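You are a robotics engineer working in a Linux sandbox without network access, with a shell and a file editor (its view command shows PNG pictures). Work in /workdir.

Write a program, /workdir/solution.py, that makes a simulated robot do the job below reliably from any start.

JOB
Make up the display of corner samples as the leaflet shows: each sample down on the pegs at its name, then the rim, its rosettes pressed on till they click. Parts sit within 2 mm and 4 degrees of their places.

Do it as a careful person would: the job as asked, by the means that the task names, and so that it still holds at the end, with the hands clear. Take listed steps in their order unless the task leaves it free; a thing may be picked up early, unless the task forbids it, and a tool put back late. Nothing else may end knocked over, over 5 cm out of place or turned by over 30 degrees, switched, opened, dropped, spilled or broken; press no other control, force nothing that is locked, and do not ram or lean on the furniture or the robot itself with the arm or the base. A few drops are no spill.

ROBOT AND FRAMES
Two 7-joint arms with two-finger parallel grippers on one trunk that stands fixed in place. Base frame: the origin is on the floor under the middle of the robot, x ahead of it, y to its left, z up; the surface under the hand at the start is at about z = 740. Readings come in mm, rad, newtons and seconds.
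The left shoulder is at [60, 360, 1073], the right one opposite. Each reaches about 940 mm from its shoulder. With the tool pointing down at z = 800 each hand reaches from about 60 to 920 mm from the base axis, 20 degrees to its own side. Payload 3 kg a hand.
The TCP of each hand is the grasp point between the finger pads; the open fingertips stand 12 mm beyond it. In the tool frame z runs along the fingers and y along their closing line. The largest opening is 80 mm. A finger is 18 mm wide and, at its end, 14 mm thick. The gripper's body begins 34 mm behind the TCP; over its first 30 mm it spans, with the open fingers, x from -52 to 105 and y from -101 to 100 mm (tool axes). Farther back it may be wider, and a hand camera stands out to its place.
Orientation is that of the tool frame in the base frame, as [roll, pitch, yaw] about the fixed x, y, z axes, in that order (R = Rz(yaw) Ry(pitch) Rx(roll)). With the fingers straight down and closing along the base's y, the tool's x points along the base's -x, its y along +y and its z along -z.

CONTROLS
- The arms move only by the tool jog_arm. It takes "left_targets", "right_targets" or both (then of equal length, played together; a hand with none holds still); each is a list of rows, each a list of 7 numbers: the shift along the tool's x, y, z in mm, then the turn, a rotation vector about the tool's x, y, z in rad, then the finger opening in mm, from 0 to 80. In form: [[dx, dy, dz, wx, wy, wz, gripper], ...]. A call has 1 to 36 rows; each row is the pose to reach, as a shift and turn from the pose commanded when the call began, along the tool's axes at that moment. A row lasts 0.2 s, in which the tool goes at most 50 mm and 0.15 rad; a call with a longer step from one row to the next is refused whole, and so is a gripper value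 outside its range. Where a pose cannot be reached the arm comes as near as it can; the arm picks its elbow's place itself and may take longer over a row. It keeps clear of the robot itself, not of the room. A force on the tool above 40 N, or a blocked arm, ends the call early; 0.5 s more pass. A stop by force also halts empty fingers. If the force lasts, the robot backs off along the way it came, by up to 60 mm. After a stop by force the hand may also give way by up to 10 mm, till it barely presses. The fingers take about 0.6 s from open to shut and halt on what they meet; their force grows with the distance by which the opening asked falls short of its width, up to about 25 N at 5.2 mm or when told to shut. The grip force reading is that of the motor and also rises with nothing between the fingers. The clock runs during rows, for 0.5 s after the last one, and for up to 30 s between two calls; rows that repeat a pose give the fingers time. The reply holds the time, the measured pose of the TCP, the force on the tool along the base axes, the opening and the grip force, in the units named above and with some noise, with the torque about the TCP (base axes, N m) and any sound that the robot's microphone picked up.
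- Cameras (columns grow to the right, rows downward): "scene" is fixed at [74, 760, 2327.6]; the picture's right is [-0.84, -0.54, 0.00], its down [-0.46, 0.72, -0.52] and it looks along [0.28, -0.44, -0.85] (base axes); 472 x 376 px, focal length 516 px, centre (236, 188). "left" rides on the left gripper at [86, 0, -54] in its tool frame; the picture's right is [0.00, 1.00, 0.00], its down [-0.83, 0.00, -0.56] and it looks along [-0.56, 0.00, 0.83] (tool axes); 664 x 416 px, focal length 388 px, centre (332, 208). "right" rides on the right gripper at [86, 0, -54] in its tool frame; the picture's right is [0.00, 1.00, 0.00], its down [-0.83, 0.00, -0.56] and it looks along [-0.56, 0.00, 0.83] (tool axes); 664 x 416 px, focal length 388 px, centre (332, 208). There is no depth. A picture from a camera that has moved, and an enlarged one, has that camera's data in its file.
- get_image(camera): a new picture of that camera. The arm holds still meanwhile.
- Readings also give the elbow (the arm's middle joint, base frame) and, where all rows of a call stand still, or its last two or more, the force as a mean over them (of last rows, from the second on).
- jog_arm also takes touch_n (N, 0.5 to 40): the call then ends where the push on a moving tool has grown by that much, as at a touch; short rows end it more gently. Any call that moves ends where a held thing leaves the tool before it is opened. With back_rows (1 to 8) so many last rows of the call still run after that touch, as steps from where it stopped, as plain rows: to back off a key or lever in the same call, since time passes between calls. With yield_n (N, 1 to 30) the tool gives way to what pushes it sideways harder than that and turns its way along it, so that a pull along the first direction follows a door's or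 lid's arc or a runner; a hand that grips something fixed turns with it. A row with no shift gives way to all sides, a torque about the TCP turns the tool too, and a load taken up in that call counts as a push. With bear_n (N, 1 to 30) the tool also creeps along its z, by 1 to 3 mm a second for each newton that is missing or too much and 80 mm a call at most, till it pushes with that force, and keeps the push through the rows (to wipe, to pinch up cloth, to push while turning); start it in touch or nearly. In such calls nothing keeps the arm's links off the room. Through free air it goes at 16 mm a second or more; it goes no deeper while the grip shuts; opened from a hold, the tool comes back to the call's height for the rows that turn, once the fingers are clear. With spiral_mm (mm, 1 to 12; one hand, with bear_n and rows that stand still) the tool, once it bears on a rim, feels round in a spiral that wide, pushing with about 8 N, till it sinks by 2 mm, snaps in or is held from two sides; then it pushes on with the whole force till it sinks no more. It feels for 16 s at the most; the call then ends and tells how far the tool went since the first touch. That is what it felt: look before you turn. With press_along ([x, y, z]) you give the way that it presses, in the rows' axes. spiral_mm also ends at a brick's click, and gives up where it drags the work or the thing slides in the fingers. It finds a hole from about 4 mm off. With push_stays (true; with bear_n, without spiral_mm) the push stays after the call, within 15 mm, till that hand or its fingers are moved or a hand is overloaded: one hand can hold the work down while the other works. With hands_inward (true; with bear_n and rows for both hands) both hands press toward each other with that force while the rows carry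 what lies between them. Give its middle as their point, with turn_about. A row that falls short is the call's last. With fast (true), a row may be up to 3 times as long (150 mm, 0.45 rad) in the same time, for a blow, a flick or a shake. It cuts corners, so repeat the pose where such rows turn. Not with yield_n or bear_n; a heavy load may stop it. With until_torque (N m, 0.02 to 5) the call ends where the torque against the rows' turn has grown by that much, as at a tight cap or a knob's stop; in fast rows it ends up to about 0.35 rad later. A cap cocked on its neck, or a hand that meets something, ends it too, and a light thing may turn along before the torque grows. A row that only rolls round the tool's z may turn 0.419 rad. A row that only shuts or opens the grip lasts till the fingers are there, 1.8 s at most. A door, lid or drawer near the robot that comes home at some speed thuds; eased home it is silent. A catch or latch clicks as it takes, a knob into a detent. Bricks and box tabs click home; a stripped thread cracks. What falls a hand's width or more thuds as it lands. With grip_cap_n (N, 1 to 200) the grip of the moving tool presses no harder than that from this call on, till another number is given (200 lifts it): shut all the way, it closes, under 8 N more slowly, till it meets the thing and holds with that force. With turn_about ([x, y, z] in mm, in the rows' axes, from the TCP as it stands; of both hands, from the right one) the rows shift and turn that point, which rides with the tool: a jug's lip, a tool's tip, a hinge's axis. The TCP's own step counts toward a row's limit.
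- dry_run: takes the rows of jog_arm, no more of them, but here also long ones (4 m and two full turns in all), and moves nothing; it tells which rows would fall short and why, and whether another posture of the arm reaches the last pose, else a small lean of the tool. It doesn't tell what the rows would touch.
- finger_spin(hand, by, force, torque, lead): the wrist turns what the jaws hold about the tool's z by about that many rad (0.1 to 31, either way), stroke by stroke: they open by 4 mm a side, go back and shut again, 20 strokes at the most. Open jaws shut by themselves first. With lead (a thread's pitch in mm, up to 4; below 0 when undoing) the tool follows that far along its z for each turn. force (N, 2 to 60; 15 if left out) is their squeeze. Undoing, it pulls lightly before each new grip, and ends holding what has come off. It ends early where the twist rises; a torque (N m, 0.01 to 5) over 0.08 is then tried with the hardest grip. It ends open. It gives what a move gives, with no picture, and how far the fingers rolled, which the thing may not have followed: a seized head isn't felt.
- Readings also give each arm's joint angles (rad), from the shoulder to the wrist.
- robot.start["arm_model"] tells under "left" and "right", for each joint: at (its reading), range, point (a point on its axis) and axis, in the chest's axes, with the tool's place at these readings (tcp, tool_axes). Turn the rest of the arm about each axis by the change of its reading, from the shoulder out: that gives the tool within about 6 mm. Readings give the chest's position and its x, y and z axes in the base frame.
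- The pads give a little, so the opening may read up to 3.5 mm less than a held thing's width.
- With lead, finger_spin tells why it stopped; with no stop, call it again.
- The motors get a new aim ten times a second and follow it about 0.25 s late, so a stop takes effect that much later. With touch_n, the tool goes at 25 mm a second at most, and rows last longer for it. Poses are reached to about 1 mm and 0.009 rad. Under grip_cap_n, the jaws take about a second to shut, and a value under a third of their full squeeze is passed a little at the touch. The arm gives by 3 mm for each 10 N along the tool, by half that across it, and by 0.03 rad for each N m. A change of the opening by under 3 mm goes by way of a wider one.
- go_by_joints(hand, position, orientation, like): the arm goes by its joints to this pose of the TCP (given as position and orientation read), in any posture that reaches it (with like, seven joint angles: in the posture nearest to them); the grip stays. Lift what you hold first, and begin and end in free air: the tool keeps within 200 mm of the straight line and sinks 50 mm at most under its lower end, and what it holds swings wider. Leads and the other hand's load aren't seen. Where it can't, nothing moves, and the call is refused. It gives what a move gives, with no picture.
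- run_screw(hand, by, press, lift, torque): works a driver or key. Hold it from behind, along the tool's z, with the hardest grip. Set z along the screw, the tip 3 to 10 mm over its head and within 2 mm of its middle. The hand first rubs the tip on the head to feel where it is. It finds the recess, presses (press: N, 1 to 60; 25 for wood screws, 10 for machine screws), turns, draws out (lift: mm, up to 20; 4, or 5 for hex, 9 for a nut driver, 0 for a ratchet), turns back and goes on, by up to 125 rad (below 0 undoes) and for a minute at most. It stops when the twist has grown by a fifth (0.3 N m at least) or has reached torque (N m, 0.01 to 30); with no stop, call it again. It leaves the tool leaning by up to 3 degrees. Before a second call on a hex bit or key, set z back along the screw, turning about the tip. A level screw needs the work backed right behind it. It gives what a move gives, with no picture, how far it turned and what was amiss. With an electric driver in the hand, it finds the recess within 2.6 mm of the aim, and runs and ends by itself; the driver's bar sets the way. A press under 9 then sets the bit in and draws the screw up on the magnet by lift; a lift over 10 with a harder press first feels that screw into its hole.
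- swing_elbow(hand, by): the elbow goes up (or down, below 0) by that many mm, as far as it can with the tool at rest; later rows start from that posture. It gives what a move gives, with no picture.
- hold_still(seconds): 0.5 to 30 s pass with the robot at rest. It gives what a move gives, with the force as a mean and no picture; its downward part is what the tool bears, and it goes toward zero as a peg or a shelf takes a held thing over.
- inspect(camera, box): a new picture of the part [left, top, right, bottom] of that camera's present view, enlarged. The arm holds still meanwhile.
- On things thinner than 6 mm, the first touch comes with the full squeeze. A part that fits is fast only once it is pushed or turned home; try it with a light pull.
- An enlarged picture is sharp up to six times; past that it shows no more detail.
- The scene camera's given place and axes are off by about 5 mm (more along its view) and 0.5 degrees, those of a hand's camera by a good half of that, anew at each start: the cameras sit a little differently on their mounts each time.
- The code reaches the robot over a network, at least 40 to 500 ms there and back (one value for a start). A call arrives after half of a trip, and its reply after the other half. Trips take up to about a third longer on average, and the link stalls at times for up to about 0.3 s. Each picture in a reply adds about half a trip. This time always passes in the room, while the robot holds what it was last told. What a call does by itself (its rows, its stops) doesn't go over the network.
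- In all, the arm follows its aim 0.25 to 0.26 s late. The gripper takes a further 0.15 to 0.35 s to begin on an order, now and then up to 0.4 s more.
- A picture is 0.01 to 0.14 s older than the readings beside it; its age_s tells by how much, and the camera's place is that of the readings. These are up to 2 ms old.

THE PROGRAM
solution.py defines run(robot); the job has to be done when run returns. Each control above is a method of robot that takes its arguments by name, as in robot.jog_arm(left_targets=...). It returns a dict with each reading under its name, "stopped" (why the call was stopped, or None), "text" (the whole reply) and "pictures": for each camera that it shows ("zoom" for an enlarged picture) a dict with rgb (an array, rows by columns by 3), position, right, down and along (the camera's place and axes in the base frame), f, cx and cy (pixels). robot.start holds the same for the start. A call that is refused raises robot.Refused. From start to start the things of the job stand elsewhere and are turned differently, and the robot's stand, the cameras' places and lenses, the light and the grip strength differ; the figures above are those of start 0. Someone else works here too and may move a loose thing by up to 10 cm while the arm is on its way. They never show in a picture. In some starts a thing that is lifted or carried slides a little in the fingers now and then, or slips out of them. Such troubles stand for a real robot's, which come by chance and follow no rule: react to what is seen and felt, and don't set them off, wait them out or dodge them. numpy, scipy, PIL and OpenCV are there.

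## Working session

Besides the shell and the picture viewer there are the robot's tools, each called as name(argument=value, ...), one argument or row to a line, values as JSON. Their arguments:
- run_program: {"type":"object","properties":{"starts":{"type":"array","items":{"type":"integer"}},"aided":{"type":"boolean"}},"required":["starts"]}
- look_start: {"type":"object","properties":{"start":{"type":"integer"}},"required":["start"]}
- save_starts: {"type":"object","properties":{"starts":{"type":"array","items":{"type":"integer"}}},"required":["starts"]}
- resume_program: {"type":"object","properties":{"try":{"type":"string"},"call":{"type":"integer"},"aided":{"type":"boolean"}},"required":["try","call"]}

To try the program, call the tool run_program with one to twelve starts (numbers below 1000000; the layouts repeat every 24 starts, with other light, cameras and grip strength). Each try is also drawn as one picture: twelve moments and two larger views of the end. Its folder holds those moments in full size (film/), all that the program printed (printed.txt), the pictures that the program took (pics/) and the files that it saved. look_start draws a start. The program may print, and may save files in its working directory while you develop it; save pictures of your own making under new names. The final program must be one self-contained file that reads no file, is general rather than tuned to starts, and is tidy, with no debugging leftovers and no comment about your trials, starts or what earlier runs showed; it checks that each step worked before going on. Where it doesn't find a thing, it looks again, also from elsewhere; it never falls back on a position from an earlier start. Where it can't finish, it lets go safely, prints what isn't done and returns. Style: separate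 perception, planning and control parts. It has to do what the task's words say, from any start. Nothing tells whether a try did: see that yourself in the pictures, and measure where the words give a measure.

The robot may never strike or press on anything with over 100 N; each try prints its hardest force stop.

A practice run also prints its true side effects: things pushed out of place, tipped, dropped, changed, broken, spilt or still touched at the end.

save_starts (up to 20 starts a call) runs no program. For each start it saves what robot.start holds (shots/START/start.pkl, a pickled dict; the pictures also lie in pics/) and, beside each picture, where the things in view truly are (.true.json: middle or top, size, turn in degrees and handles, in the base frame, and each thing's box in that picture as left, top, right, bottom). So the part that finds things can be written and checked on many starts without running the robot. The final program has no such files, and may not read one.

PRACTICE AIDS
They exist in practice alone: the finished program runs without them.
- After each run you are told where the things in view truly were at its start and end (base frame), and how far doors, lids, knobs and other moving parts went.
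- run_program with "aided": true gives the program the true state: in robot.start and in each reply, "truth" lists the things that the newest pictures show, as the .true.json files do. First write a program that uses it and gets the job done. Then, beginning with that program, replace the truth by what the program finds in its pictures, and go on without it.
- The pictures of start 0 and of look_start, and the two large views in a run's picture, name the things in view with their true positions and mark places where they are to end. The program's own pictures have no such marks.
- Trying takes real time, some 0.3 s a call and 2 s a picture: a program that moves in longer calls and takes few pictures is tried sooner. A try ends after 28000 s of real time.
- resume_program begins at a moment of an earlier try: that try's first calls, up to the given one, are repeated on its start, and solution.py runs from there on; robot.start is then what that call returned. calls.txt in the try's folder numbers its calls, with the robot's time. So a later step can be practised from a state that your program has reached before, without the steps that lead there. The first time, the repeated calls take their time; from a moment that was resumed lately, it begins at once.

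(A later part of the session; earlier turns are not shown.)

```bash
cd /workdir; cut -c1-230 runs/018_start0/trace.txt | head -70; tail -2 runs/018_start0/trace.txt
```

```text
[45] board [654.8 -65.7 754.2] y0.1 t0.0 leaf [201.5  15.9 -14.5] y-2.2 t0.0 walls [-601] missing [] [('rosette', array([806.3, 266.9, 756.7]), 0), ('rosette', array([862.5, 192.8, 745.7]), 0), ('rosette', array([ 920.8, -329.7,  
[48]   refit silver True [-0.1  0.  -0. ] r[ 0.  -0.  -0.1] q0.59 pics [15]
[51]   refit silver True [ 0.1 -0.3  0. ] r[-0.  -0.   0.1] q0.65 pics [15, 16]
[51] MOVE silver left [579.7 212.2 750.7] y137.0 t0.0 spot [ 9. 70.] lean 0 open 34 c0.0 spare177 -> None [464.2 114.  739.7] y135.0 t0.0 t 129.1
[55]   took gap 17.6 twist 110 q7 88 elbow [ 265.  364. 1326.]
[59]   inhand True d [-0.2 -0.1 -0.1] r [0.04, 0.51, -0.03] [0.78, 0.47] pic 17
[67]   refit gold True [ 0.4 -0.7 -0. ] r[ 0.   0.  -0.2] q0.67 pics [18]
[70]   refit gold True [-0.   0.1  0. ] r[-0.  0.  0.] q0.71 pics [18, 19]
[70] MOVE gold left [625.5 213.8 750.7] y137.0 t0.0 spot [ 9. 70.] lean 10 open 34 c0.4 spare156 -> 0 [720.1  83.2 754.2] y-134.9 t0.0 t 163.1
[77]   took gap 17.5 twist 121 q7 103 elbow [ 292.  398. 1300.]
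[81]   inhand True d [ 0.3 -0.1  0.4] r [-0.03, -0.26, -0.07] [0.89, 0.78] pic 20
[86]   lowered -0.1 F [ 1.7  0.2 -1.1] T [0.0, 0.01, -0.06] xy [ 0.2 -0.2]
[92]   sits gold True (('[ 0.  -0.1 -0. ] r[0.  0.  0.4]', 0.58), 0.58, [21])
[98]   refit green True [-0.6 -0.  -0. ] r[ 0. -0. -0.] q0.57 pics [22]
[101]   refit green True [0.1 0.2 0. ] r[ 0.  -0.  -0.1] q0.65 pics [22, 23]
[101] MOVE green right [ 602.6 -345.6  750.7] y135.1 t0.0 spot [70.  9.] lean 0 open 34 c0.0 spare141 -> None [ 453.  -259.   739.7] y90.0 t0.0 t 220.9
[108]   took gap 17.8 twist 128 q7 133 elbow [ 240. -325. 1344.]
[112]   inhand True d [ 0.2 -0.  -0.4] r [-0.01, -0.09, 0.2] [0.9, 0.92] pic 24
[120]   refit orange True [-1.1  0.4 -0. ] r[ 0. -0. -0.] q0.59 pics [25]
[123]   refit orange True [0.2 0.  0. ] r[0.  0.  0.1] q0.65 pics [25, 26]
[123] MOVE orange right [ 647.9 -345.7  750.7] y135.1 t0.0 spot [70.  9.] lean 0 open 34 c0.0 spare140 -> None [ 452.8 -124.   739.7] y90.0 t0.0 t 260.9
[130]   took gap 17.7 twist 129 q7 135 elbow [ 261. -317. 1325.]
[134]   inhand True d [ 0.  -0.1 -0.7] r [-0.0, 0.46, -0.04] [0.9, 0.9] pic 27
[142]   refit blue True [-0.8 -0.3 -0. ] r[-0.  -0.  -0.2] q0.65 pics [28]
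[145]   refit blue True [0.4 0.2 0. ] r[ 0.  -0.  -0.1] q0.68 pics [28, 29]
[145] MOVE blue right [ 693.7 -345.7  750.7] y135.0 t0.0 spot [70.  9.] lean 0 open 34 c0.0 spare139 -> None [389.3 -21.  739.7] y135.0 t0.0 t 301.8
[150]   took gap 17.7 twist 129 q7 135 elbow [ 285. -314. 1305.]
[154]   inhand True d [ 0.2 -0.  -0.1] r [-0.05, -0.26, 0.25] [0.85, 0.85] pic 30
[162]   refit black True [-0.4 -0.1 -0. ] r[ 0.   0.  -0.2] q0.81 pics [31]
[165]   refit black True [0.1 0.  0. ] r[ 0. -0. -0.] q0.77 pics [31, 32]
[165] MOVE black right [ 739.  -345.8  750.7] y134.9 t0.0 spot [70.  9.] lean 0 open 34 c0.0 spare139 -> 0 [720.1  37.7 754.2] y-134.9 t0.0 t 339.7
[172]   took gap 17.5 twist 130 q7 135 elbow [ 304. -316. 1282.]
[176]   inhand True d [ 0.1 -0.3 -0.7] r [-0.01, 0.5, 0.12] [0.84, 0.62] pic 33
[181]   lowered -1.0 F [1.2 1.2 2. ] T [0.11, -0.15, 0.04] xy [-0.1 -0.1]
[187]   sits black True (('[-0.3  0.6 -0. ] r[-0.  0. -0.]', 0.76), 0.76, [34])
[193]   refit pink True [ 0.1 -0.3  0. ] r[ 0. -0. -0.] q0.70 pics [35]
[196]   refit pink True [-0.2  0.   0. ] r[ 0.  0. -0.] q0.72 pics [35, 36]
[196] MOVE pink left [671.  215.2 750.7] y137.0 t0.0 spot [ 9. 70.] lean 0 open 34 c0.0 spare170 -> None [452.4 221.  739.7] y90.0 t0.0 t 398.5
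[201]   took gap 17.5 twist 114 q7 100 elbow [ 298.  345. 1295.]
[205]   inhand True d [-0.3 -0.   0.4] r [0.03, -0.3, 0.06] [0.72, 0.55] pic 37
[217]   refit walnut True [  1.1  -0.8 -11. ] r[-0.  -0.  -0.3] q0.74 pics [38]
[226]   refit short True [-0.1  0.1  0. ] r[-0. -0.  0.] q0.77 pics [39, 40]
[229]   refit short True [ 0. -0.  0.] r[0. 0. 0.] q0.78 pics [39, 40, 41]
[229] MOVE short left [654.1 310.1 750.7] y2.0 t0.0 spot [0. 0.] lean 0 open 34 c1.5 spare201 -> None [469.3 414.1 739.7] y30.0 t0.0 t 470.3
[236]   took gap 21.4 twist -7 q7 26 elbow [ 269.  180. 1247.]
[240]   inhand True d [0.  0.1 0.4] r [-0.0, -0.12, -0.05] [0.96, 0.96] pic 42
[244] RECOVER there is no way to take the red sample
[252] find_missing (array([722.1, 217.3, 759.7]),) [] -> [] pic 45
[252] RECOVER there is no way to take the red sample
[258] find_missing (array([722.1, 217.3, 759.7]),) [] -> [] pic 47
[258] RECOVER there is no way to take the red sample
[264] find_missing (array([722.1, 217.3, 759.7]),) [] -> [] pic 49
[264] RECOVER there is no way to take the red sample
[270] find_missing (array([722.1, 217.3, 759.7]),) [] -> [] pic 51
[270] RECOVER there is no way to take the red sample
[276] find_missing (array([722.1, 217.3, 759.7]),) [] -> [] pic 53
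[276] RECOVER there is no way to take the red sample
[282] find_missing (array([722.1, 217.3, 759.7]),) [] -> [] pic 55
[282] RECOVER there is no way to take the red sample
[288] find_missing (array([722.1, 217.3, 759.7]),) [] -> [] pic 57
[288] RECOVER there is no way to take the red sample
[294] find_missing (array([722.1, 217.3, 759.7]),) [] -> [] pic 59
[294] RECOVER the end
[296] END real 799
[294] RECOVER the end
[296] END real 799
```

```bash
cd /workdir && ls && wc -l src/*.py dev/*.py && cat dev/mk.sh && ls runs
```

```text
__pycache__
dev
pics
runs
shots
solution.py
src
start0
view
    96 src/00_head.py
   233 src/10_kit.py
   260 src/20_fit.py
   135 src/25_board.py
   155 src/30_find.py
   294 src/35_scene.py
   114 src/40_reach.py
   337 src/45_plan.py
    93 src/50_arm.py
   412 src/60_job.py
    65 dev/ba.py
    30 dev/ba2.py
    40 dev/base.py
    32 dev/base2.py
    59 dev/dbg.py
     9 dev/e1.py
    22 dev/e2.py
    17 dev/e3.py
    26 dev/e4.py
    17 dev/e5.py
    21 dev/e6.py
     6 dev/ed.py
    12 dev/geo.py
    50 dev/lib.py
    17 dev/mos.py
    12 dev/mosaic.py
     3 dev/only_survey.py
    30 dev/prof.py
     9 dev/t2.py
    17 dev/t_board.py
     7 dev/t_col.py
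    18 dev/t_fit.py
    20 dev/t_hint.py
     9 dev/t_leaf.py
     8 dev/t_maps.py
    15 dev/t_peg.py
    18 dev/t_plan.py
    13 dev/t_q.py
    10 dev/t_rail.py
    17 dev/t_ros.py
    17 dev/t_ros2.py
    20 dev/t_scene.py
    11 dev/t_w.py
    19 dev/truth.py
    31 dev/x1.py
    32 dev/x2.py
    30 dev/x3.py
    42 dev/x4.py
    53 dev/x5.py
    50 dev/x6.py
    21 dev/x7.py
    49 dev/xbase.py
  3133 total
#!/bin/bash
cd /workdir; cat src/[0-9]*.py "$@" > solution.py; python3 -m py_compile solution.py
002_start1
004_start0
005_start0
006_start0
007_start0
008_start0
009_start0
009_start16
009_start18
009_start19
009_start2
009_start20
009_start21
009_start22
009_start4
009_start5
009_start6
009_start7
010_start0
011_start0
012_start0
013_start0
014_start0
015_start0
016_start0
017_start0
018_start0
```

```bash
cd /workdir && cat src/00_head.py src/10_kit.py src/20_fit.py
```

```text
"""Makes up the display of corner samples: samples on their pegs, then the rim, then the rosettes.

The file has five parts: geometry, the kit's shapes, perception, planning and control.
Lengths are in mm and angles in rad. A pose is a 4 x 4 matrix.
"""
from dataclasses import dataclass, field
from functools import cache

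import cv2
import numpy as np
from scipy.ndimage import binary_fill_holes, distance_transform_edt
from scipy.optimize import least_squares, linear_sum_assignment
from scipy.spatial import ConvexHull
from scipy.spatial.distance import cdist
from scipy.spatial.transform import Rotation

# ======================================================================================
# Geometry
# ======================================================================================

DEG = np.pi / 180
UP = np.array([0.0, 0.0, 1.0])


def unit(v):
    v = np.asarray(v, float)
    return v / np.maximum(np.linalg.norm(v, axis=-1, keepdims=True), 1e-12)


def pose(position=(0, 0, 0), turn=(0, 0, 0)):
    """The pose with that position and rotation vector."""
    m = np.eye(4)
    m[:3, :3] = cv2.Rodrigues(np.asarray(turn, float))[0]
    m[:3, 3] = position
    return m


def flat_pose(x, y, z, yaw):
    return pose((x, y, z), (0, 0, yaw))


def raised(where, height):
    return pose(height * UP) @ where


def inverse(m):
    out = np.eye(4)
    out[:3, :3] = m[:3, :3].T
    out[:3, 3] = -m[:3, :3].T @ m[:3, 3]
    return out


def apply(m, points):
    return np.asarray(points, float) @ m[:3, :3].T + m[:3, 3]


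def turn_of(m):
    return Rotation.from_matrix(m[:3, :3]).as_rotvec()


def yaw_of(m):
    return np.arctan2(m[1, 0], m[0, 0])


def tilt_of(m):
    return np.arccos(np.clip(m[2, 2], -1, 1))


def nearest_angle(angle, to):
    return to + (angle - to + np.pi) % (2 * np.pi) - np.pi


def box(x, y, z):
    """The six numbers (middle, half sizes) of the box with these spans."""
    spans = np.sort(np.array([x, y, z], float))
    return np.r_[spans.mean(1), np.diff(spans)[:, 0] / 2]


CORNER_SIGNS = np.array([[i, j, k] for i in (-1, 1) for j in (-1, 1) for k in (-1, 1)], float)


def box_corners(b, margin=0.0):
    return b[:3] + CORNER_SIGNS * (b[3:] + margin)


def hull_planes(points):
    """Outward planes (n, d) of the convex hull: n . p + d < 0 inside."""
    planes = ConvexHull(points).equations
    return planes[np.unique(planes.round(4), axis=0, return_index=True)[1]]


def moved_planes(m, planes):
    normals = planes[:, :3] @ m[:3, :3].T
    return np.c_[normals, planes[:, 3] - normals @ m[:3, 3]]


# ======================================================================================
# The kit: what the leaflet asks for, and the shapes of the parts
# ======================================================================================

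# Names on the board from left to right, far row first. The leaflet's steps 2 to 5 fill it in
# this order, three samples a step.
ROWS = (("gold", "black", "red", "white", "green", "walnut"),
        ("blue", "silver", "orange", "plum", "pine", "pink"))

LEG, LEG_WIDTH = 85.0, 18.0
# Cross sections of the mouldings as (distance from the outer edge, height).
PROFILES = {
    "flat": [(0, 16.4), (1.1, 17.6), (16.9, 17.6), (18, 16.4)],
    "step": [(0, 19.1), (0.9, 20), (7.2, 20), (8.1, 17.2), (12.6, 17.2), (13.5, 13.9), (18, 13.7)],
    "cove": [(0, 19.2), (1.1, 20.3), (3.8, 20.3), (5.4, 17.6), (9.9, 14.9), (14.3, 13.8),
             (16.1, 15), (18, 13.5)],
    "round": [(0, 13.3), (1.4, 16.6), (4.5, 18.9), (9, 20), (13.5, 18.9), (16.6, 16.6), (18, 13.3)],
}
SAMPLE_PROFILE = {"gold": "cove", "silver": "cove", "white": "step", "blue": "step", "pink": "step",
                  "red": "round", "walnut": "round", "plum": "round",
                  "black": "flat", "green": "flat", "orange": "flat", "pine": "flat"}

# Their colours against the board's felt: brightness, red against green, blue against green.
COLOURS = {"gold": (-0.25, 0.26, -0.9), "black": (-0.88, 0.05, -0.04), "red": (-0.4, 0.95, -0.08),
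           "white": (0.35, 0.02, -0.04), "green": (-0.43, -0.48, -0.4), "walnut": (-0.47, 0.22, -0.13),
           "blue": (-0.35, -0.27, 0.48), "silver": (0.17, -0.01, -0.01), "orange": (-0.25, 0.56, -0.76),
           "plum": (-0.29, 0.41, 0.47), "pine": (0.12, 0.17, -0.36), "pink": (0.25, 0.36, 0.1),
           "short": (-0.2, 0.26, -0.39), "long": (-0.2, 0.26, -0.39), "rosette": (-0.6, 0.18, -0.75)}
KIT = [*ROWS[0], *ROWS[1], *["short"] * 2, *["long"] * 2, *["rosette"] * 4]

RAIL_WIDTH, RAIL_HEIGHT, RAIL_BEVEL = 22.0, 14.0, 0.17
RAIL_LENGTH = {"short": 304.0, "long": 364.0}
RAIL_HOLE = 3.7
ROSETTE_PROFILE = [(10.5, 0), (10.5, 9.3), (8, 9.7), (6.9, 12.6)]   # (radius, height)

# The board's frame is in the middle of its top, x toward the far row, y toward the tips.
BOARD_THICKNESS = 14.5
ROW_X, FIRST_TIP_Y, SLOT_PITCH = 65.46, 148.8, 45.456
PEG_AT, PEG_HEIGHT = 60.0, 7.0
POST_X, POST_Y, POST_HEIGHT = 141.0, 171.0, 21.0
TRAY_HEIGHT = 11.0
LEAFLET_WIDTH, LEAFLET_HEIGHT, LEAFLET_LEAN = 420.0, 297.0, 30 * DEG


class Shape:
    """A body in its own frame: points on its edges, convex hulls that hide, boxes that collide."""

    def __init__(self, spacing, boxes=(), middle=(0, 0, 0)):
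        self.spacing = spacing
        self.boxes = np.array(boxes, float).reshape(-1, 6)
        self.middle = np.array(middle, float)
        self.hulls = []
        self.skin = np.zeros((0, 3))        # points on top, where its colour is read
        self.edge_rows = []

    def add_edge(self, a, b, normal_1, normal_2, printed=False):
        a, b = np.asarray(a, float), np.asarray(b, float)
        length = np.linalg.norm(b - a)
        count = max(1, round(length / self.spacing))
        sharp = printed or np.dot(normal_1, normal_2) < np.cos(40 * DEG)
        for k in range(count):
            self.edge_rows.append([*(a + (b - a) * (k + 0.5) / count), *((b - a) / length),
                                   *normal_1, *normal_2, length / count, sharp])

    def add_print(self, corners, closed=True):
        """Lines drawn on a face that looks up."""
        ends = list(corners[1:]) + ([corners[0]] if closed else [])
        for a, b in zip(corners, ends):
            self.add_edge(a, b, UP, UP, printed=True)

    def add_loft(self, rings):
        """The solid through these rings, which run anticlockwise seen from the last one."""
        rings = np.asarray(rings, float)
        after = np.roll(rings, -1, axis=1)
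        sides = unit(np.cross(after[1:] - rings[:-1], rings[1:] - after[:-1]))
        caps = unit(np.cross(rings, after).sum(1))
        faces = np.concatenate([np.broadcast_to(-caps[0], sides[:1].shape), sides,
                                np.broadcast_to(caps[-1], sides[:1].shape)])
        for i, ring in enumerate(rings):
            for j, point in enumerate(ring):
                self.add_edge(point, after[i, j], faces[i, j], faces[i + 1, j])
                if i + 1 < len(rings):
                    self.add_edge(point, rings[i + 1, j], sides[i, j], sides[i, j - 1])

    def done(self):
        table = np.array(self.edge_rows)
        self.points, self.tangents = table[:, 0:3], table[:, 3:6]
        self.normals = table[:, 6:12].reshape(-1, 2, 3)
        self.lengths, self.sharp = table[:, 12], table[:, 13] > 0
        self.weights = self.lengths.copy()
        return self


def circle(x, y, z, radius, count=24):
    angles = np.arange(count) * 2 * np.pi / count
    return np.c_[x + radius * np.cos(angles), y + radius * np.sin(angles), np.full(count, z)]


def sample_shape(top):
    """Origin under the outer corner; the legs run along x and y."""
    height = max(z for _, z in top)
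    shape = Shape(3.0, [box((0, LEG), (0, LEG_WIDTH), (0, height)),
                        box((0, LEG_WIDTH), (0, LEG), (0, height))], (28, 28, 9))
    section = [(0, 0), (LEG_WIDTH, 0)] + top[::-1]
    shape.add_loft([[(w, LEG, z) for w, z in section], [(w, w, z) for w, z in section],
                    [(LEG, w, z) for w, z in section]])
    for (w0, z0), (w1, z1) in zip(top, top[1:]):
        slab = np.array([(along, w, z) for w, high in ((w0 - 0.3, z0), (w1 + 0.3, z1))
                         for z in (0, high) for along in (w, LEG)])
        slab[:, :2] = np.clip(slab[:, :2], 0, [LEG, LEG_WIDTH])
        shape.hulls += [hull_planes(slab), hull_planes(slab[:, [1, 0, 2]])]
    skin = np.array([(along, w, np.interp(w, *zip(*top)))
                     for along in np.arange(16, 81, 4) for w in (3.5, 6, 9, 12, 14.5)])
    shape.skin = np.vstack([skin, skin[:, [1, 0, 2]]])
    return shape.done()


def rail_shape(kind):
    """Origin under the middle, x along the rail. Short rails have the lower half of each lap."""
    end, half = RAIL_LENGTH[kind] / 2 - RAIL_BEVEL, RAIL_WIDTH / 2 - RAIL_BEVEL
    neck, lap = end - RAIL_WIDTH - RAIL_BEVEL, RAIL_HEIGHT / 2
    cuts = np.linspace(-end, end, 7)
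    shape = Shape(4.0, [box(x, (-half, half), (0, RAIL_HEIGHT)) for x in zip(cuts, cuts[1:])],
                  (0, 0, lap))
    side = [(-end, 0), (end, 0), (end, lap), (neck, lap), (neck, RAIL_HEIGHT),
            (-neck, RAIL_HEIGHT), (-neck, lap), (-end, lap)]
    tongue = (0, lap)
    if kind == "long":
        side = [(x, RAIL_HEIGHT - z) for x, z in side[::-1]]
        tongue = (lap, RAIL_HEIGHT)
    shape.add_loft([[(x, y, z) for x, z in side] for y in (half, -half)])
    for sign in (-1, 1):
        shape.add_print(circle(sign * (end - half), 0, tongue[1], RAIL_HOLE, 12))
        if kind == "long":
            shape.add_print([(sign * neck, y, RAIL_HEIGHT) for y in (-half, half)], closed=False)
    shape.hulls = [hull_planes(box_corners(box(x, (-half, half), z)))
                   for x, z in (((-neck, neck), (0, RAIL_HEIGHT)), ((-end, end), tongue))]
    shape.skin = np.array([(x, y, RAIL_HEIGHT) for x in np.arange(5 - neck, neck, 10)
                           for y in (-6, 0, 6)])
    shape.done()
    shape.weights[abs(shape.points[:, 0]) > neck - 1] *= 3      # only its ends tell a rail from a plank
    return shape


def rosette_shape():
    """Origin under the middle."""
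    radius, height = ROSETTE_PROFILE[0][0], ROSETTE_PROFILE[-1][1]
    shape = Shape(2.5, [box((-radius, radius), (-radius, radius), (0, height))], (0, 0, 6))
    shape.add_loft([circle(0, 0, z, r) for r, z in ROSETTE_PROFILE])
    shape.hulls = [hull_planes(np.vstack([circle(0, 0, z, r, 12) for r, z in rings]))
                   for rings in (ROSETTE_PROFILE[:2], ROSETTE_PROFILE[2:])]
    shape.skin = np.vstack([circle(0, 0, height, 2, 4), circle(0, 0, height, 5, 10),
                            circle(0, 0, 9.6, 9, 12)])
    return shape.done()


def slot_pose(row, column):
    """Where a sample belongs, in the board's frame."""
    return flat_pose(ROW_X * (1 - 2 * row), FIRST_TIP_Y - column * SLOT_PITCH, 0, 225 * DEG)


SLOTS = {name: slot_pose(i, j) for i, row in enumerate(ROWS) for j, name in enumerate(row)}
POSTS = [(x, y) for x in (POST_X, -POST_X) for y in (POST_Y, -POST_Y)]


def board_shape():
    """Its edges are the printed outlines, less the stretches that labels and pegs cover."""
    pins = [(x, y, POST_HEIGHT) for x, y in POSTS]
    pins += [apply(slot, peg) for slot in SLOTS.values()
             for peg in ((PEG_AT, 9, PEG_HEIGHT), (9, PEG_AT, PEG_HEIGHT))]
    slab = box((-POST_X - 11, POST_X + 11), (-POST_Y - 11, POST_Y + 11), (-BOARD_THICKNESS, 0))
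    shape = Shape(4.0, [slab] + [box((x - 3, x + 3), (y - 3, y + 3), (0, z)) for x, y, z in pins])
    w = LEG_WIDTH
    lines = [((0, 2), (0, 83)), ((w, 22), (w, 52)), ((w, 70), (w, 83)), ((2, LEG), (16, LEG)),
             ((2, 0), (9, 0)), ((68, 0), (83, 0)), ((70, w), (83, w)), ((LEG, 2), (LEG, 16))]
    for slot in SLOTS.values():
        for line in lines:
            shape.add_print(apply(slot, np.c_[np.array(line), [0, 0]]), closed=False)
    return shape.done()


def leaflet_shape():
    """Its lower edges. The origin is where its plane meets the table, x away from the reader."""
    shape = Shape(8.0)
    slope = np.array([np.sin(LEAFLET_LEAN), 0, np.cos(LEAFLET_LEAN)])
    shape.add_print([rise * slope + (0, side * LEAFLET_WIDTH / 2, 0)
                     for side, rise in ((1, 120), (1, 4.5), (-1, 4.5), (-1, 120))], closed=False)
    return shape.done()


SAMPLE_SHAPES = {name: sample_shape(top) for name, top in PROFILES.items()}
SHAPES = {**{name: SAMPLE_SHAPES[profile] for name, profile in SAMPLE_PROFILE.items()},
          "short": rail_shape("short"), "long": rail_shape("long"), "rosette": rosette_shape()}
BOARD, LEAFLET = board_shape(), leaflet_shape()


def kind_of(name):
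    return "sample" if name in SLOTS else name


def press_points(name):
    """Where to press such a part down."""
    if name in RAIL_LENGTH:
        return [(sign * (RAIL_LENGTH[name] / 2 - 42), 0, RAIL_HEIGHT) for sign in (1, -1)]
    top = 2 * SHAPES[name].boxes[0, 5]
    return [(0, 0, top)] if name == "rosette" else [(45, 9, top), (9, 45, top)]


def seats_of(name):
    """The poses in the board's frame at which such a part may end."""
    if name in SLOTS:
        return [SLOTS[name]]
    if name == "short":
        return [flat_pose(0, y, 0, 0) for y in (POST_Y, -POST_Y)]
    if name == "long":
        return [flat_pose(x, 0, 0, np.pi / 2) for x in (POST_X, -POST_X)]
    return [flat_pose(x, y, RAIL_HEIGHT, 0) for x, y in POSTS]


@cache
def likenesses(name):
    """The turns about its own z that leave such a part as it was."""
    count = {"sample": 1, "short": 2, "long": 2, "rosette": 36}[kind_of(name)]
    return np.array([flat_pose(0, 0, 0, 2 * np.pi * k / count) for k in range(count)])


def finger_boxes(gap):
    """Pads first, then the two shanks, in the tool's frame."""
    g = gap / 2
    return np.array([box((-9, 9), (s * g, s * (g + 14.5)), (-7.5, 11.5)) for s in (1, -1)]
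                    + [box((-10.5, 10.5), (s * (g + 5), s * (g + 27)), (-35, -7.5)) for s in (1, -1)])


# ======================================================================================
# Perception: pictures and the fit of a shape's edges to them
# ======================================================================================

# Log colour to (brightness, red against green, blue against green).
OPPONENT = np.array([[1 / 3, 1 / 3, 1 / 3], [1, -1, 0], [0, -1, 1]], np.float32)


def warmth(values):
    return values[..., 1] - values[..., 2]


def stated_camera(picture):
    """The camera's pose as the picture gives it: x right, y down, z along the view."""
    u, _, v = np.linalg.svd(np.stack([picture[k] for k in ("right", "down", "along")], 1))
    m = np.eye(4)
    m[:3, :3], m[:3, 3] = u @ v, picture["position"]
    return m


@dataclass
class Camera:
    """What is known of one hand's camera."""
    mount: np.ndarray                                                # stated pose on the tool
    shift: np.ndarray = field(default_factory=lambda: np.zeros(3))   # error of its stated place
    error: np.ndarray = field(default_factory=lambda: np.eye(4))     # true pose in the stated one
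    white: np.ndarray = field(default_factory=lambda: np.full(3, 120.0))   # how it shows the felt


class View:
    """One picture from a hand's camera."""

    def __init__(self, picture, camera, gap):
        self.rgb = np.asarray(picture["rgb"], np.float32)
        self.camera, self.gap = camera, gap
        self.stated = stated_camera(picture)
        self.f = picture["f"]
        self.centre = np.array([picture["cx"], picture["cy"]], float)
        self.size = np.array(self.rgb.shape[1::-1], float)
        self.blurred = {}
        self.update()

    def update(self):
        """Takes over the camera's present calibration."""
        stated = pose(-self.camera.shift) @ self.stated
        self.pose = stated @ self.camera.error
        self.tool = stated @ inverse(self.camera.mount)
        self.eye = self.pose[:3, 3]
        self.fingers = [moved_planes(self.tool, hull_planes(box_corners(b, 1)))
                        for b in finger_boxes(self.gap)]

    def project(self, points):
        local = (points - self.eye) @ self.pose[:3, :3]
        return self.centre + self.f * local[..., :2] / np.maximum(local[..., 2:], 1.0)

    def in_frame(self, pixels, margin=2):
        return ((pixels > margin) & (pixels < self.size - margin)).all(-1)

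    def rays(self, pixels):
        local = np.concatenate([(pixels - self.centre) / self.f, np.ones_like(pixels[..., :1])], -1)
        return local @ self.pose[:3, :3].T

    def on_level(self, pixels, z):
        rays = self.rays(np.asarray(pixels, float))
        return self.eye + rays * ((z - self.eye[2]) / np.minimum(rays[..., 2:], -1e-3))

    def hidden(self, points, hulls=()):
        """Which points lie behind the fingers or these hulls."""
        hidden = np.zeros(len(points), bool)
        for planes in [*self.fingers, *hulls]:
            near = points @ planes[:, :3].T + planes[:, 3] + 0.15
            far = planes[:, :3] @ self.eye + planes[:, 3] + 0.15
            with np.errstate(divide="ignore", invalid="ignore"):
                cut = near / (near - far)
            enter = np.where(near > 0, np.where(far > 0, np.inf, cut), 0).max(1)
            leave = np.where((near <= 0) & (far > 0), cut, 1).min(1)
            hidden |= enter < leave
        return hidden

    def sees(self, points, hulls=()):
        seen = self.in_frame(self.project(points))
        seen[seen] = ~self.hidden(points[seen], hulls)
        return seen

    def features(self, blur):
        """Brightness and two colour differences on a log scale, zero on the board's felt."""
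        key = (round(blur, 1), tuple(self.camera.white))
        if key not in self.blurred:
            rgb = cv2.GaussianBlur(self.rgb, (0, 0), key[0]) * (120 / self.camera.white).astype("f")
            self.blurred[key] = np.log((rgb + 12) / 132) @ OPPONENT.T
        return self.blurred[key]

    def read(self, pixels, blur=0.7):
        """The features at these pixels."""
        grid = (pixels.reshape(len(pixels), -1, 2) - 0.5).astype(np.float32)
        values = cv2.remap(self.features(blur), grid, None, cv2.INTER_LINEAR,
                           borderMode=cv2.BORDER_REPLICATE)
        return values.reshape(*pixels.shape[:-1], 3)


def world_hulls(shape, where):
    return [moved_planes(where, planes) for planes in shape.hulls]


class EdgeScan:
    """A shape's visible edges in one view, and the picture's edges found across each of them."""

    STEPS = 20

    def __init__(self, view, shape, where, hulls, reach):
        """reach: how far to search to either side, in mm at the shape."""
        points = apply(where, shape.points)
        normals = shape.normals @ where[:3, :3].T
        facing = np.einsum("nij,nj->ni", normals, unit(view.eye - points))
        outline = facing.prod(1) < 0
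        keep = outline | (shape.sharp & (facing > 0).all(1))
        lifted = points + 0.1 * normals.sum(1)
        keep[keep] = view.sees(lifted[keep], [*hulls, *world_hulls(shape, where)])
        self.view, self.count = view, keep.sum()
        self.local, self.points, self.outline = shape.points[keep], points[keep], outline[keep]
        if not self.count:
            return
        self.pixels = view.project(self.points)
        along = view.project(self.points + 0.5 * shape.tangents[keep] @ where[:3, :3].T) - self.pixels
        self.scale = view.f / ((self.points - view.eye) @ view.pose[:3, 2])
        foreshortening = np.minimum(2 * np.linalg.norm(along, axis=1) / self.scale, 1)
        self.weight = shape.weights[keep] * foreshortening * np.where(self.outline, 1, 0.5)
        along = unit(along)
        self.across = along[:, ::-1] * [-1, 1]
        self.step = max(0.5, reach * np.median(self.scale) / self.STEPS)
        self.offsets = np.arange(-self.STEPS, self.STEPS + 1) * self.step
        spread = np.clip(0.3 * shape.lengths[keep] * foreshortening * self.scale, 0.3, 5)
        self.find_peaks(along * spread[:, None])

    def find_peaks(self, aside):
        span = np.arange(-self.STEPS - 3, self.STEPS + 4) * self.step
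        line = self.pixels[:, None] + self.across[:, None] * span[None, :, None]
        blur = max(0.7, round(self.step * 1.6) / 2)
        values = sum(self.view.read(line + k * aside[:, None], blur) for k in (-1, 0, 1)) / 3
        change = np.linalg.norm((values[:, 4:] - values[:, :-4]) * [1, 1.3, 1.3], axis=2)
        before, middle, after = change[:, :-2], change[:, 1:-1], change[:, 2:]
        peak = (middle > before) & (middle >= after) & self.view.in_frame(line[:, 3:-3], 1)
        bend = np.minimum(before - 2 * middle + after, -1e-6)
        self.places = self.offsets + self.step * np.clip(0.5 * (before - after) / bend, -0.5, 0.5)
        self.strength = peak * middle ** 2 / (middle ** 2 + 0.07 ** 2)
        self.contrast = middle

    def shift_rate(self):
        """Pixels across each edge for each mm that its point moves along the base's axes."""
        axes = self.view.pose[:3, :3]
        slope = ((self.pixels - self.view.centre) / self.view.f * self.across).sum(1)
        return self.scale[:, None] * (self.across @ axes[:, :2].T - slope[:, None] * axes[:, 2])

    def jacobian(self, frame):
        """The same for a shift and a turn in that frame."""
        rate = self.shift_rate() @ frame[:3, :3]
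        return np.c_[rate, np.cross(apply(inverse(frame), self.points), rate)]

    def match(self, shifts, width):
        """For each edge, moved by shifts, the best peak near it: its place and its worth."""
        worth = self.strength * np.exp(-0.5 * ((self.places - shifts[:, None]) / width) ** 2)
        best = (worth * self.contrast ** 0.3).argmax(1)
        rows = np.arange(self.count)
        return self.places[rows, best], worth[rows, best]

    def worth_table(self, width):
        kernel = np.exp(-0.5 * ((self.offsets[:, None] - self.offsets) / width) ** 2).astype("f")
        return (self.strength[:, :, None].astype("f") * kernel).max(1)


@dataclass
class Fit:
    pose: np.ndarray
    quality: float = 0.0      # share of the visible edges that the pictures confirm
    seen: float = 0.0         # length of the visible edges
    doubt: np.ndarray = field(default_factory=lambda: np.full(6, np.inf))


def scan_views(shape, where, views, hulls, reach):
    scans = [EdgeScan(view, shape, where, hulls, reach) for view in views]
    return [scan for scan in scans if scan.count >= 4]


def search_step(scans, frame, spread, rng):
    """The best of many trial moves, drawn ever closer round the best so far."""
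    tables = [(s.jacobian(frame) / s.step, s.worth_table(1.6 * s.step), s.weight) for s in scans]
    best, width = np.zeros((1, 6)), spread
    for count in (1500, 500, 300):
        trials = best[rng.integers(len(best), size=count)] + rng.uniform(-1, 1, (count, 6)) * width
        trials = np.vstack([best, trials])
        score = 0
        for rate, table, weight in tables:
            index = np.rint(trials @ rate.T + EdgeScan.STEPS).astype(int)
            inside = (index >= 0) & (index < table.shape[1])
            score = score + (table[np.arange(len(table)), index * inside] * inside) @ weight
        score = score * (1 - 0.01 * ((trials / spread) ** 2).sum(1))
        best, width = trials[np.argsort(-score)[:8]], width / 3
    return best[0]


def solve_step(scans, frame, drift, prior, width):
    """Reweighted least squares on the nearest peaks. width: their tolerance in mm."""
    rates = [s.jacobian(frame) for s in scans]
    move = np.zeros(6)
    for _ in range(6):
        normal, right = np.diag(prior ** -2.0), -drift * prior ** -2.0
        for scan, rate in zip(scans, rates):
            tolerance = max(0.8, width * np.median(scan.scale))
            places, worth = scan.match(rate @ move, tolerance)
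            weight = worth * scan.weight / 10 / (0.3 ** 2 + (0.15 * scan.scale) ** 2)
            normal += rate.T @ (rate * weight[:, None])
            right += rate.T @ (places * weight)
        move = np.linalg.solve(normal, right)
    return move, np.sqrt(np.diag(np.linalg.inv(normal)))


def edge_quality(scans):
    """The share of the edges that the pictures confirm, and their length."""
    total = sum(s.weight.sum() for s in scans)
    confirmed = sum(s.match(np.zeros(s.count), max(0.8, 0.4 * np.median(s.scale)))[1] @ s.weight
                    for s in scans)
    return confirmed / max(total, 1e-6), total


def fit_shape(shape, guess, views, spread, hulls=(), frame=None):
    """The pose near the guess at which the shape's edges lie on those of the pictures.

    spread: how far off the guess may be, as three shifts and three turns in frame
    (by default the base's axes at the shape's middle).
    """
    spread = np.maximum(np.asarray(spread, float), 1e-4)
    if frame is None:
        frame = pose(apply(guess, shape.middle))
    lever = np.abs(apply(inverse(frame) @ guess, shape.points)).max(0)
    sweep = spread[3:] * np.hypot(lever[[1, 0, 0]], lever[[2, 2, 1]])
    reach = max(spread[:3].max(), sweep.max())
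    rng = np.random.default_rng(0)
    drift, where, doubt = np.zeros(6), guess, None
    stages = [(1.0, None)] * int(reach > 1) + [(2.5 / reach, None)] * int(reach > 6)
    for share, width in stages + [(0, 0.7), (0, 0.4), (0, 0.3)]:
        scans = scan_views(shape, where, views, hulls, max(2.0, 1.5 * reach * share))
        if not scans:
            return Fit(guess)
        if width is None:
            drift = drift + search_step(scans, frame, spread * share, rng)
        else:
            move, doubt = solve_step(scans, frame, drift, spread / 2, width)
            drift = drift + move
        where = frame @ pose(drift[:3], drift[3:]) @ inverse(frame) @ guess
    return Fit(where, *edge_quality(scan_views(shape, where, views, hulls, 2.0)), doubt)


def skin_colour(shape, where, views, hulls=()):
    """The median features of a shape's top, or None if it is out of sight."""
    points = apply(where, shape.skin + 0.3 * UP)
    values = [view.read(view.project(points[seen])[:, None])[:, 0] for view in views
              for seen in [view.sees(points, hulls)] if seen.sum() > 5]
    return np.median(np.vstack(values), axis=0) if values else None
```

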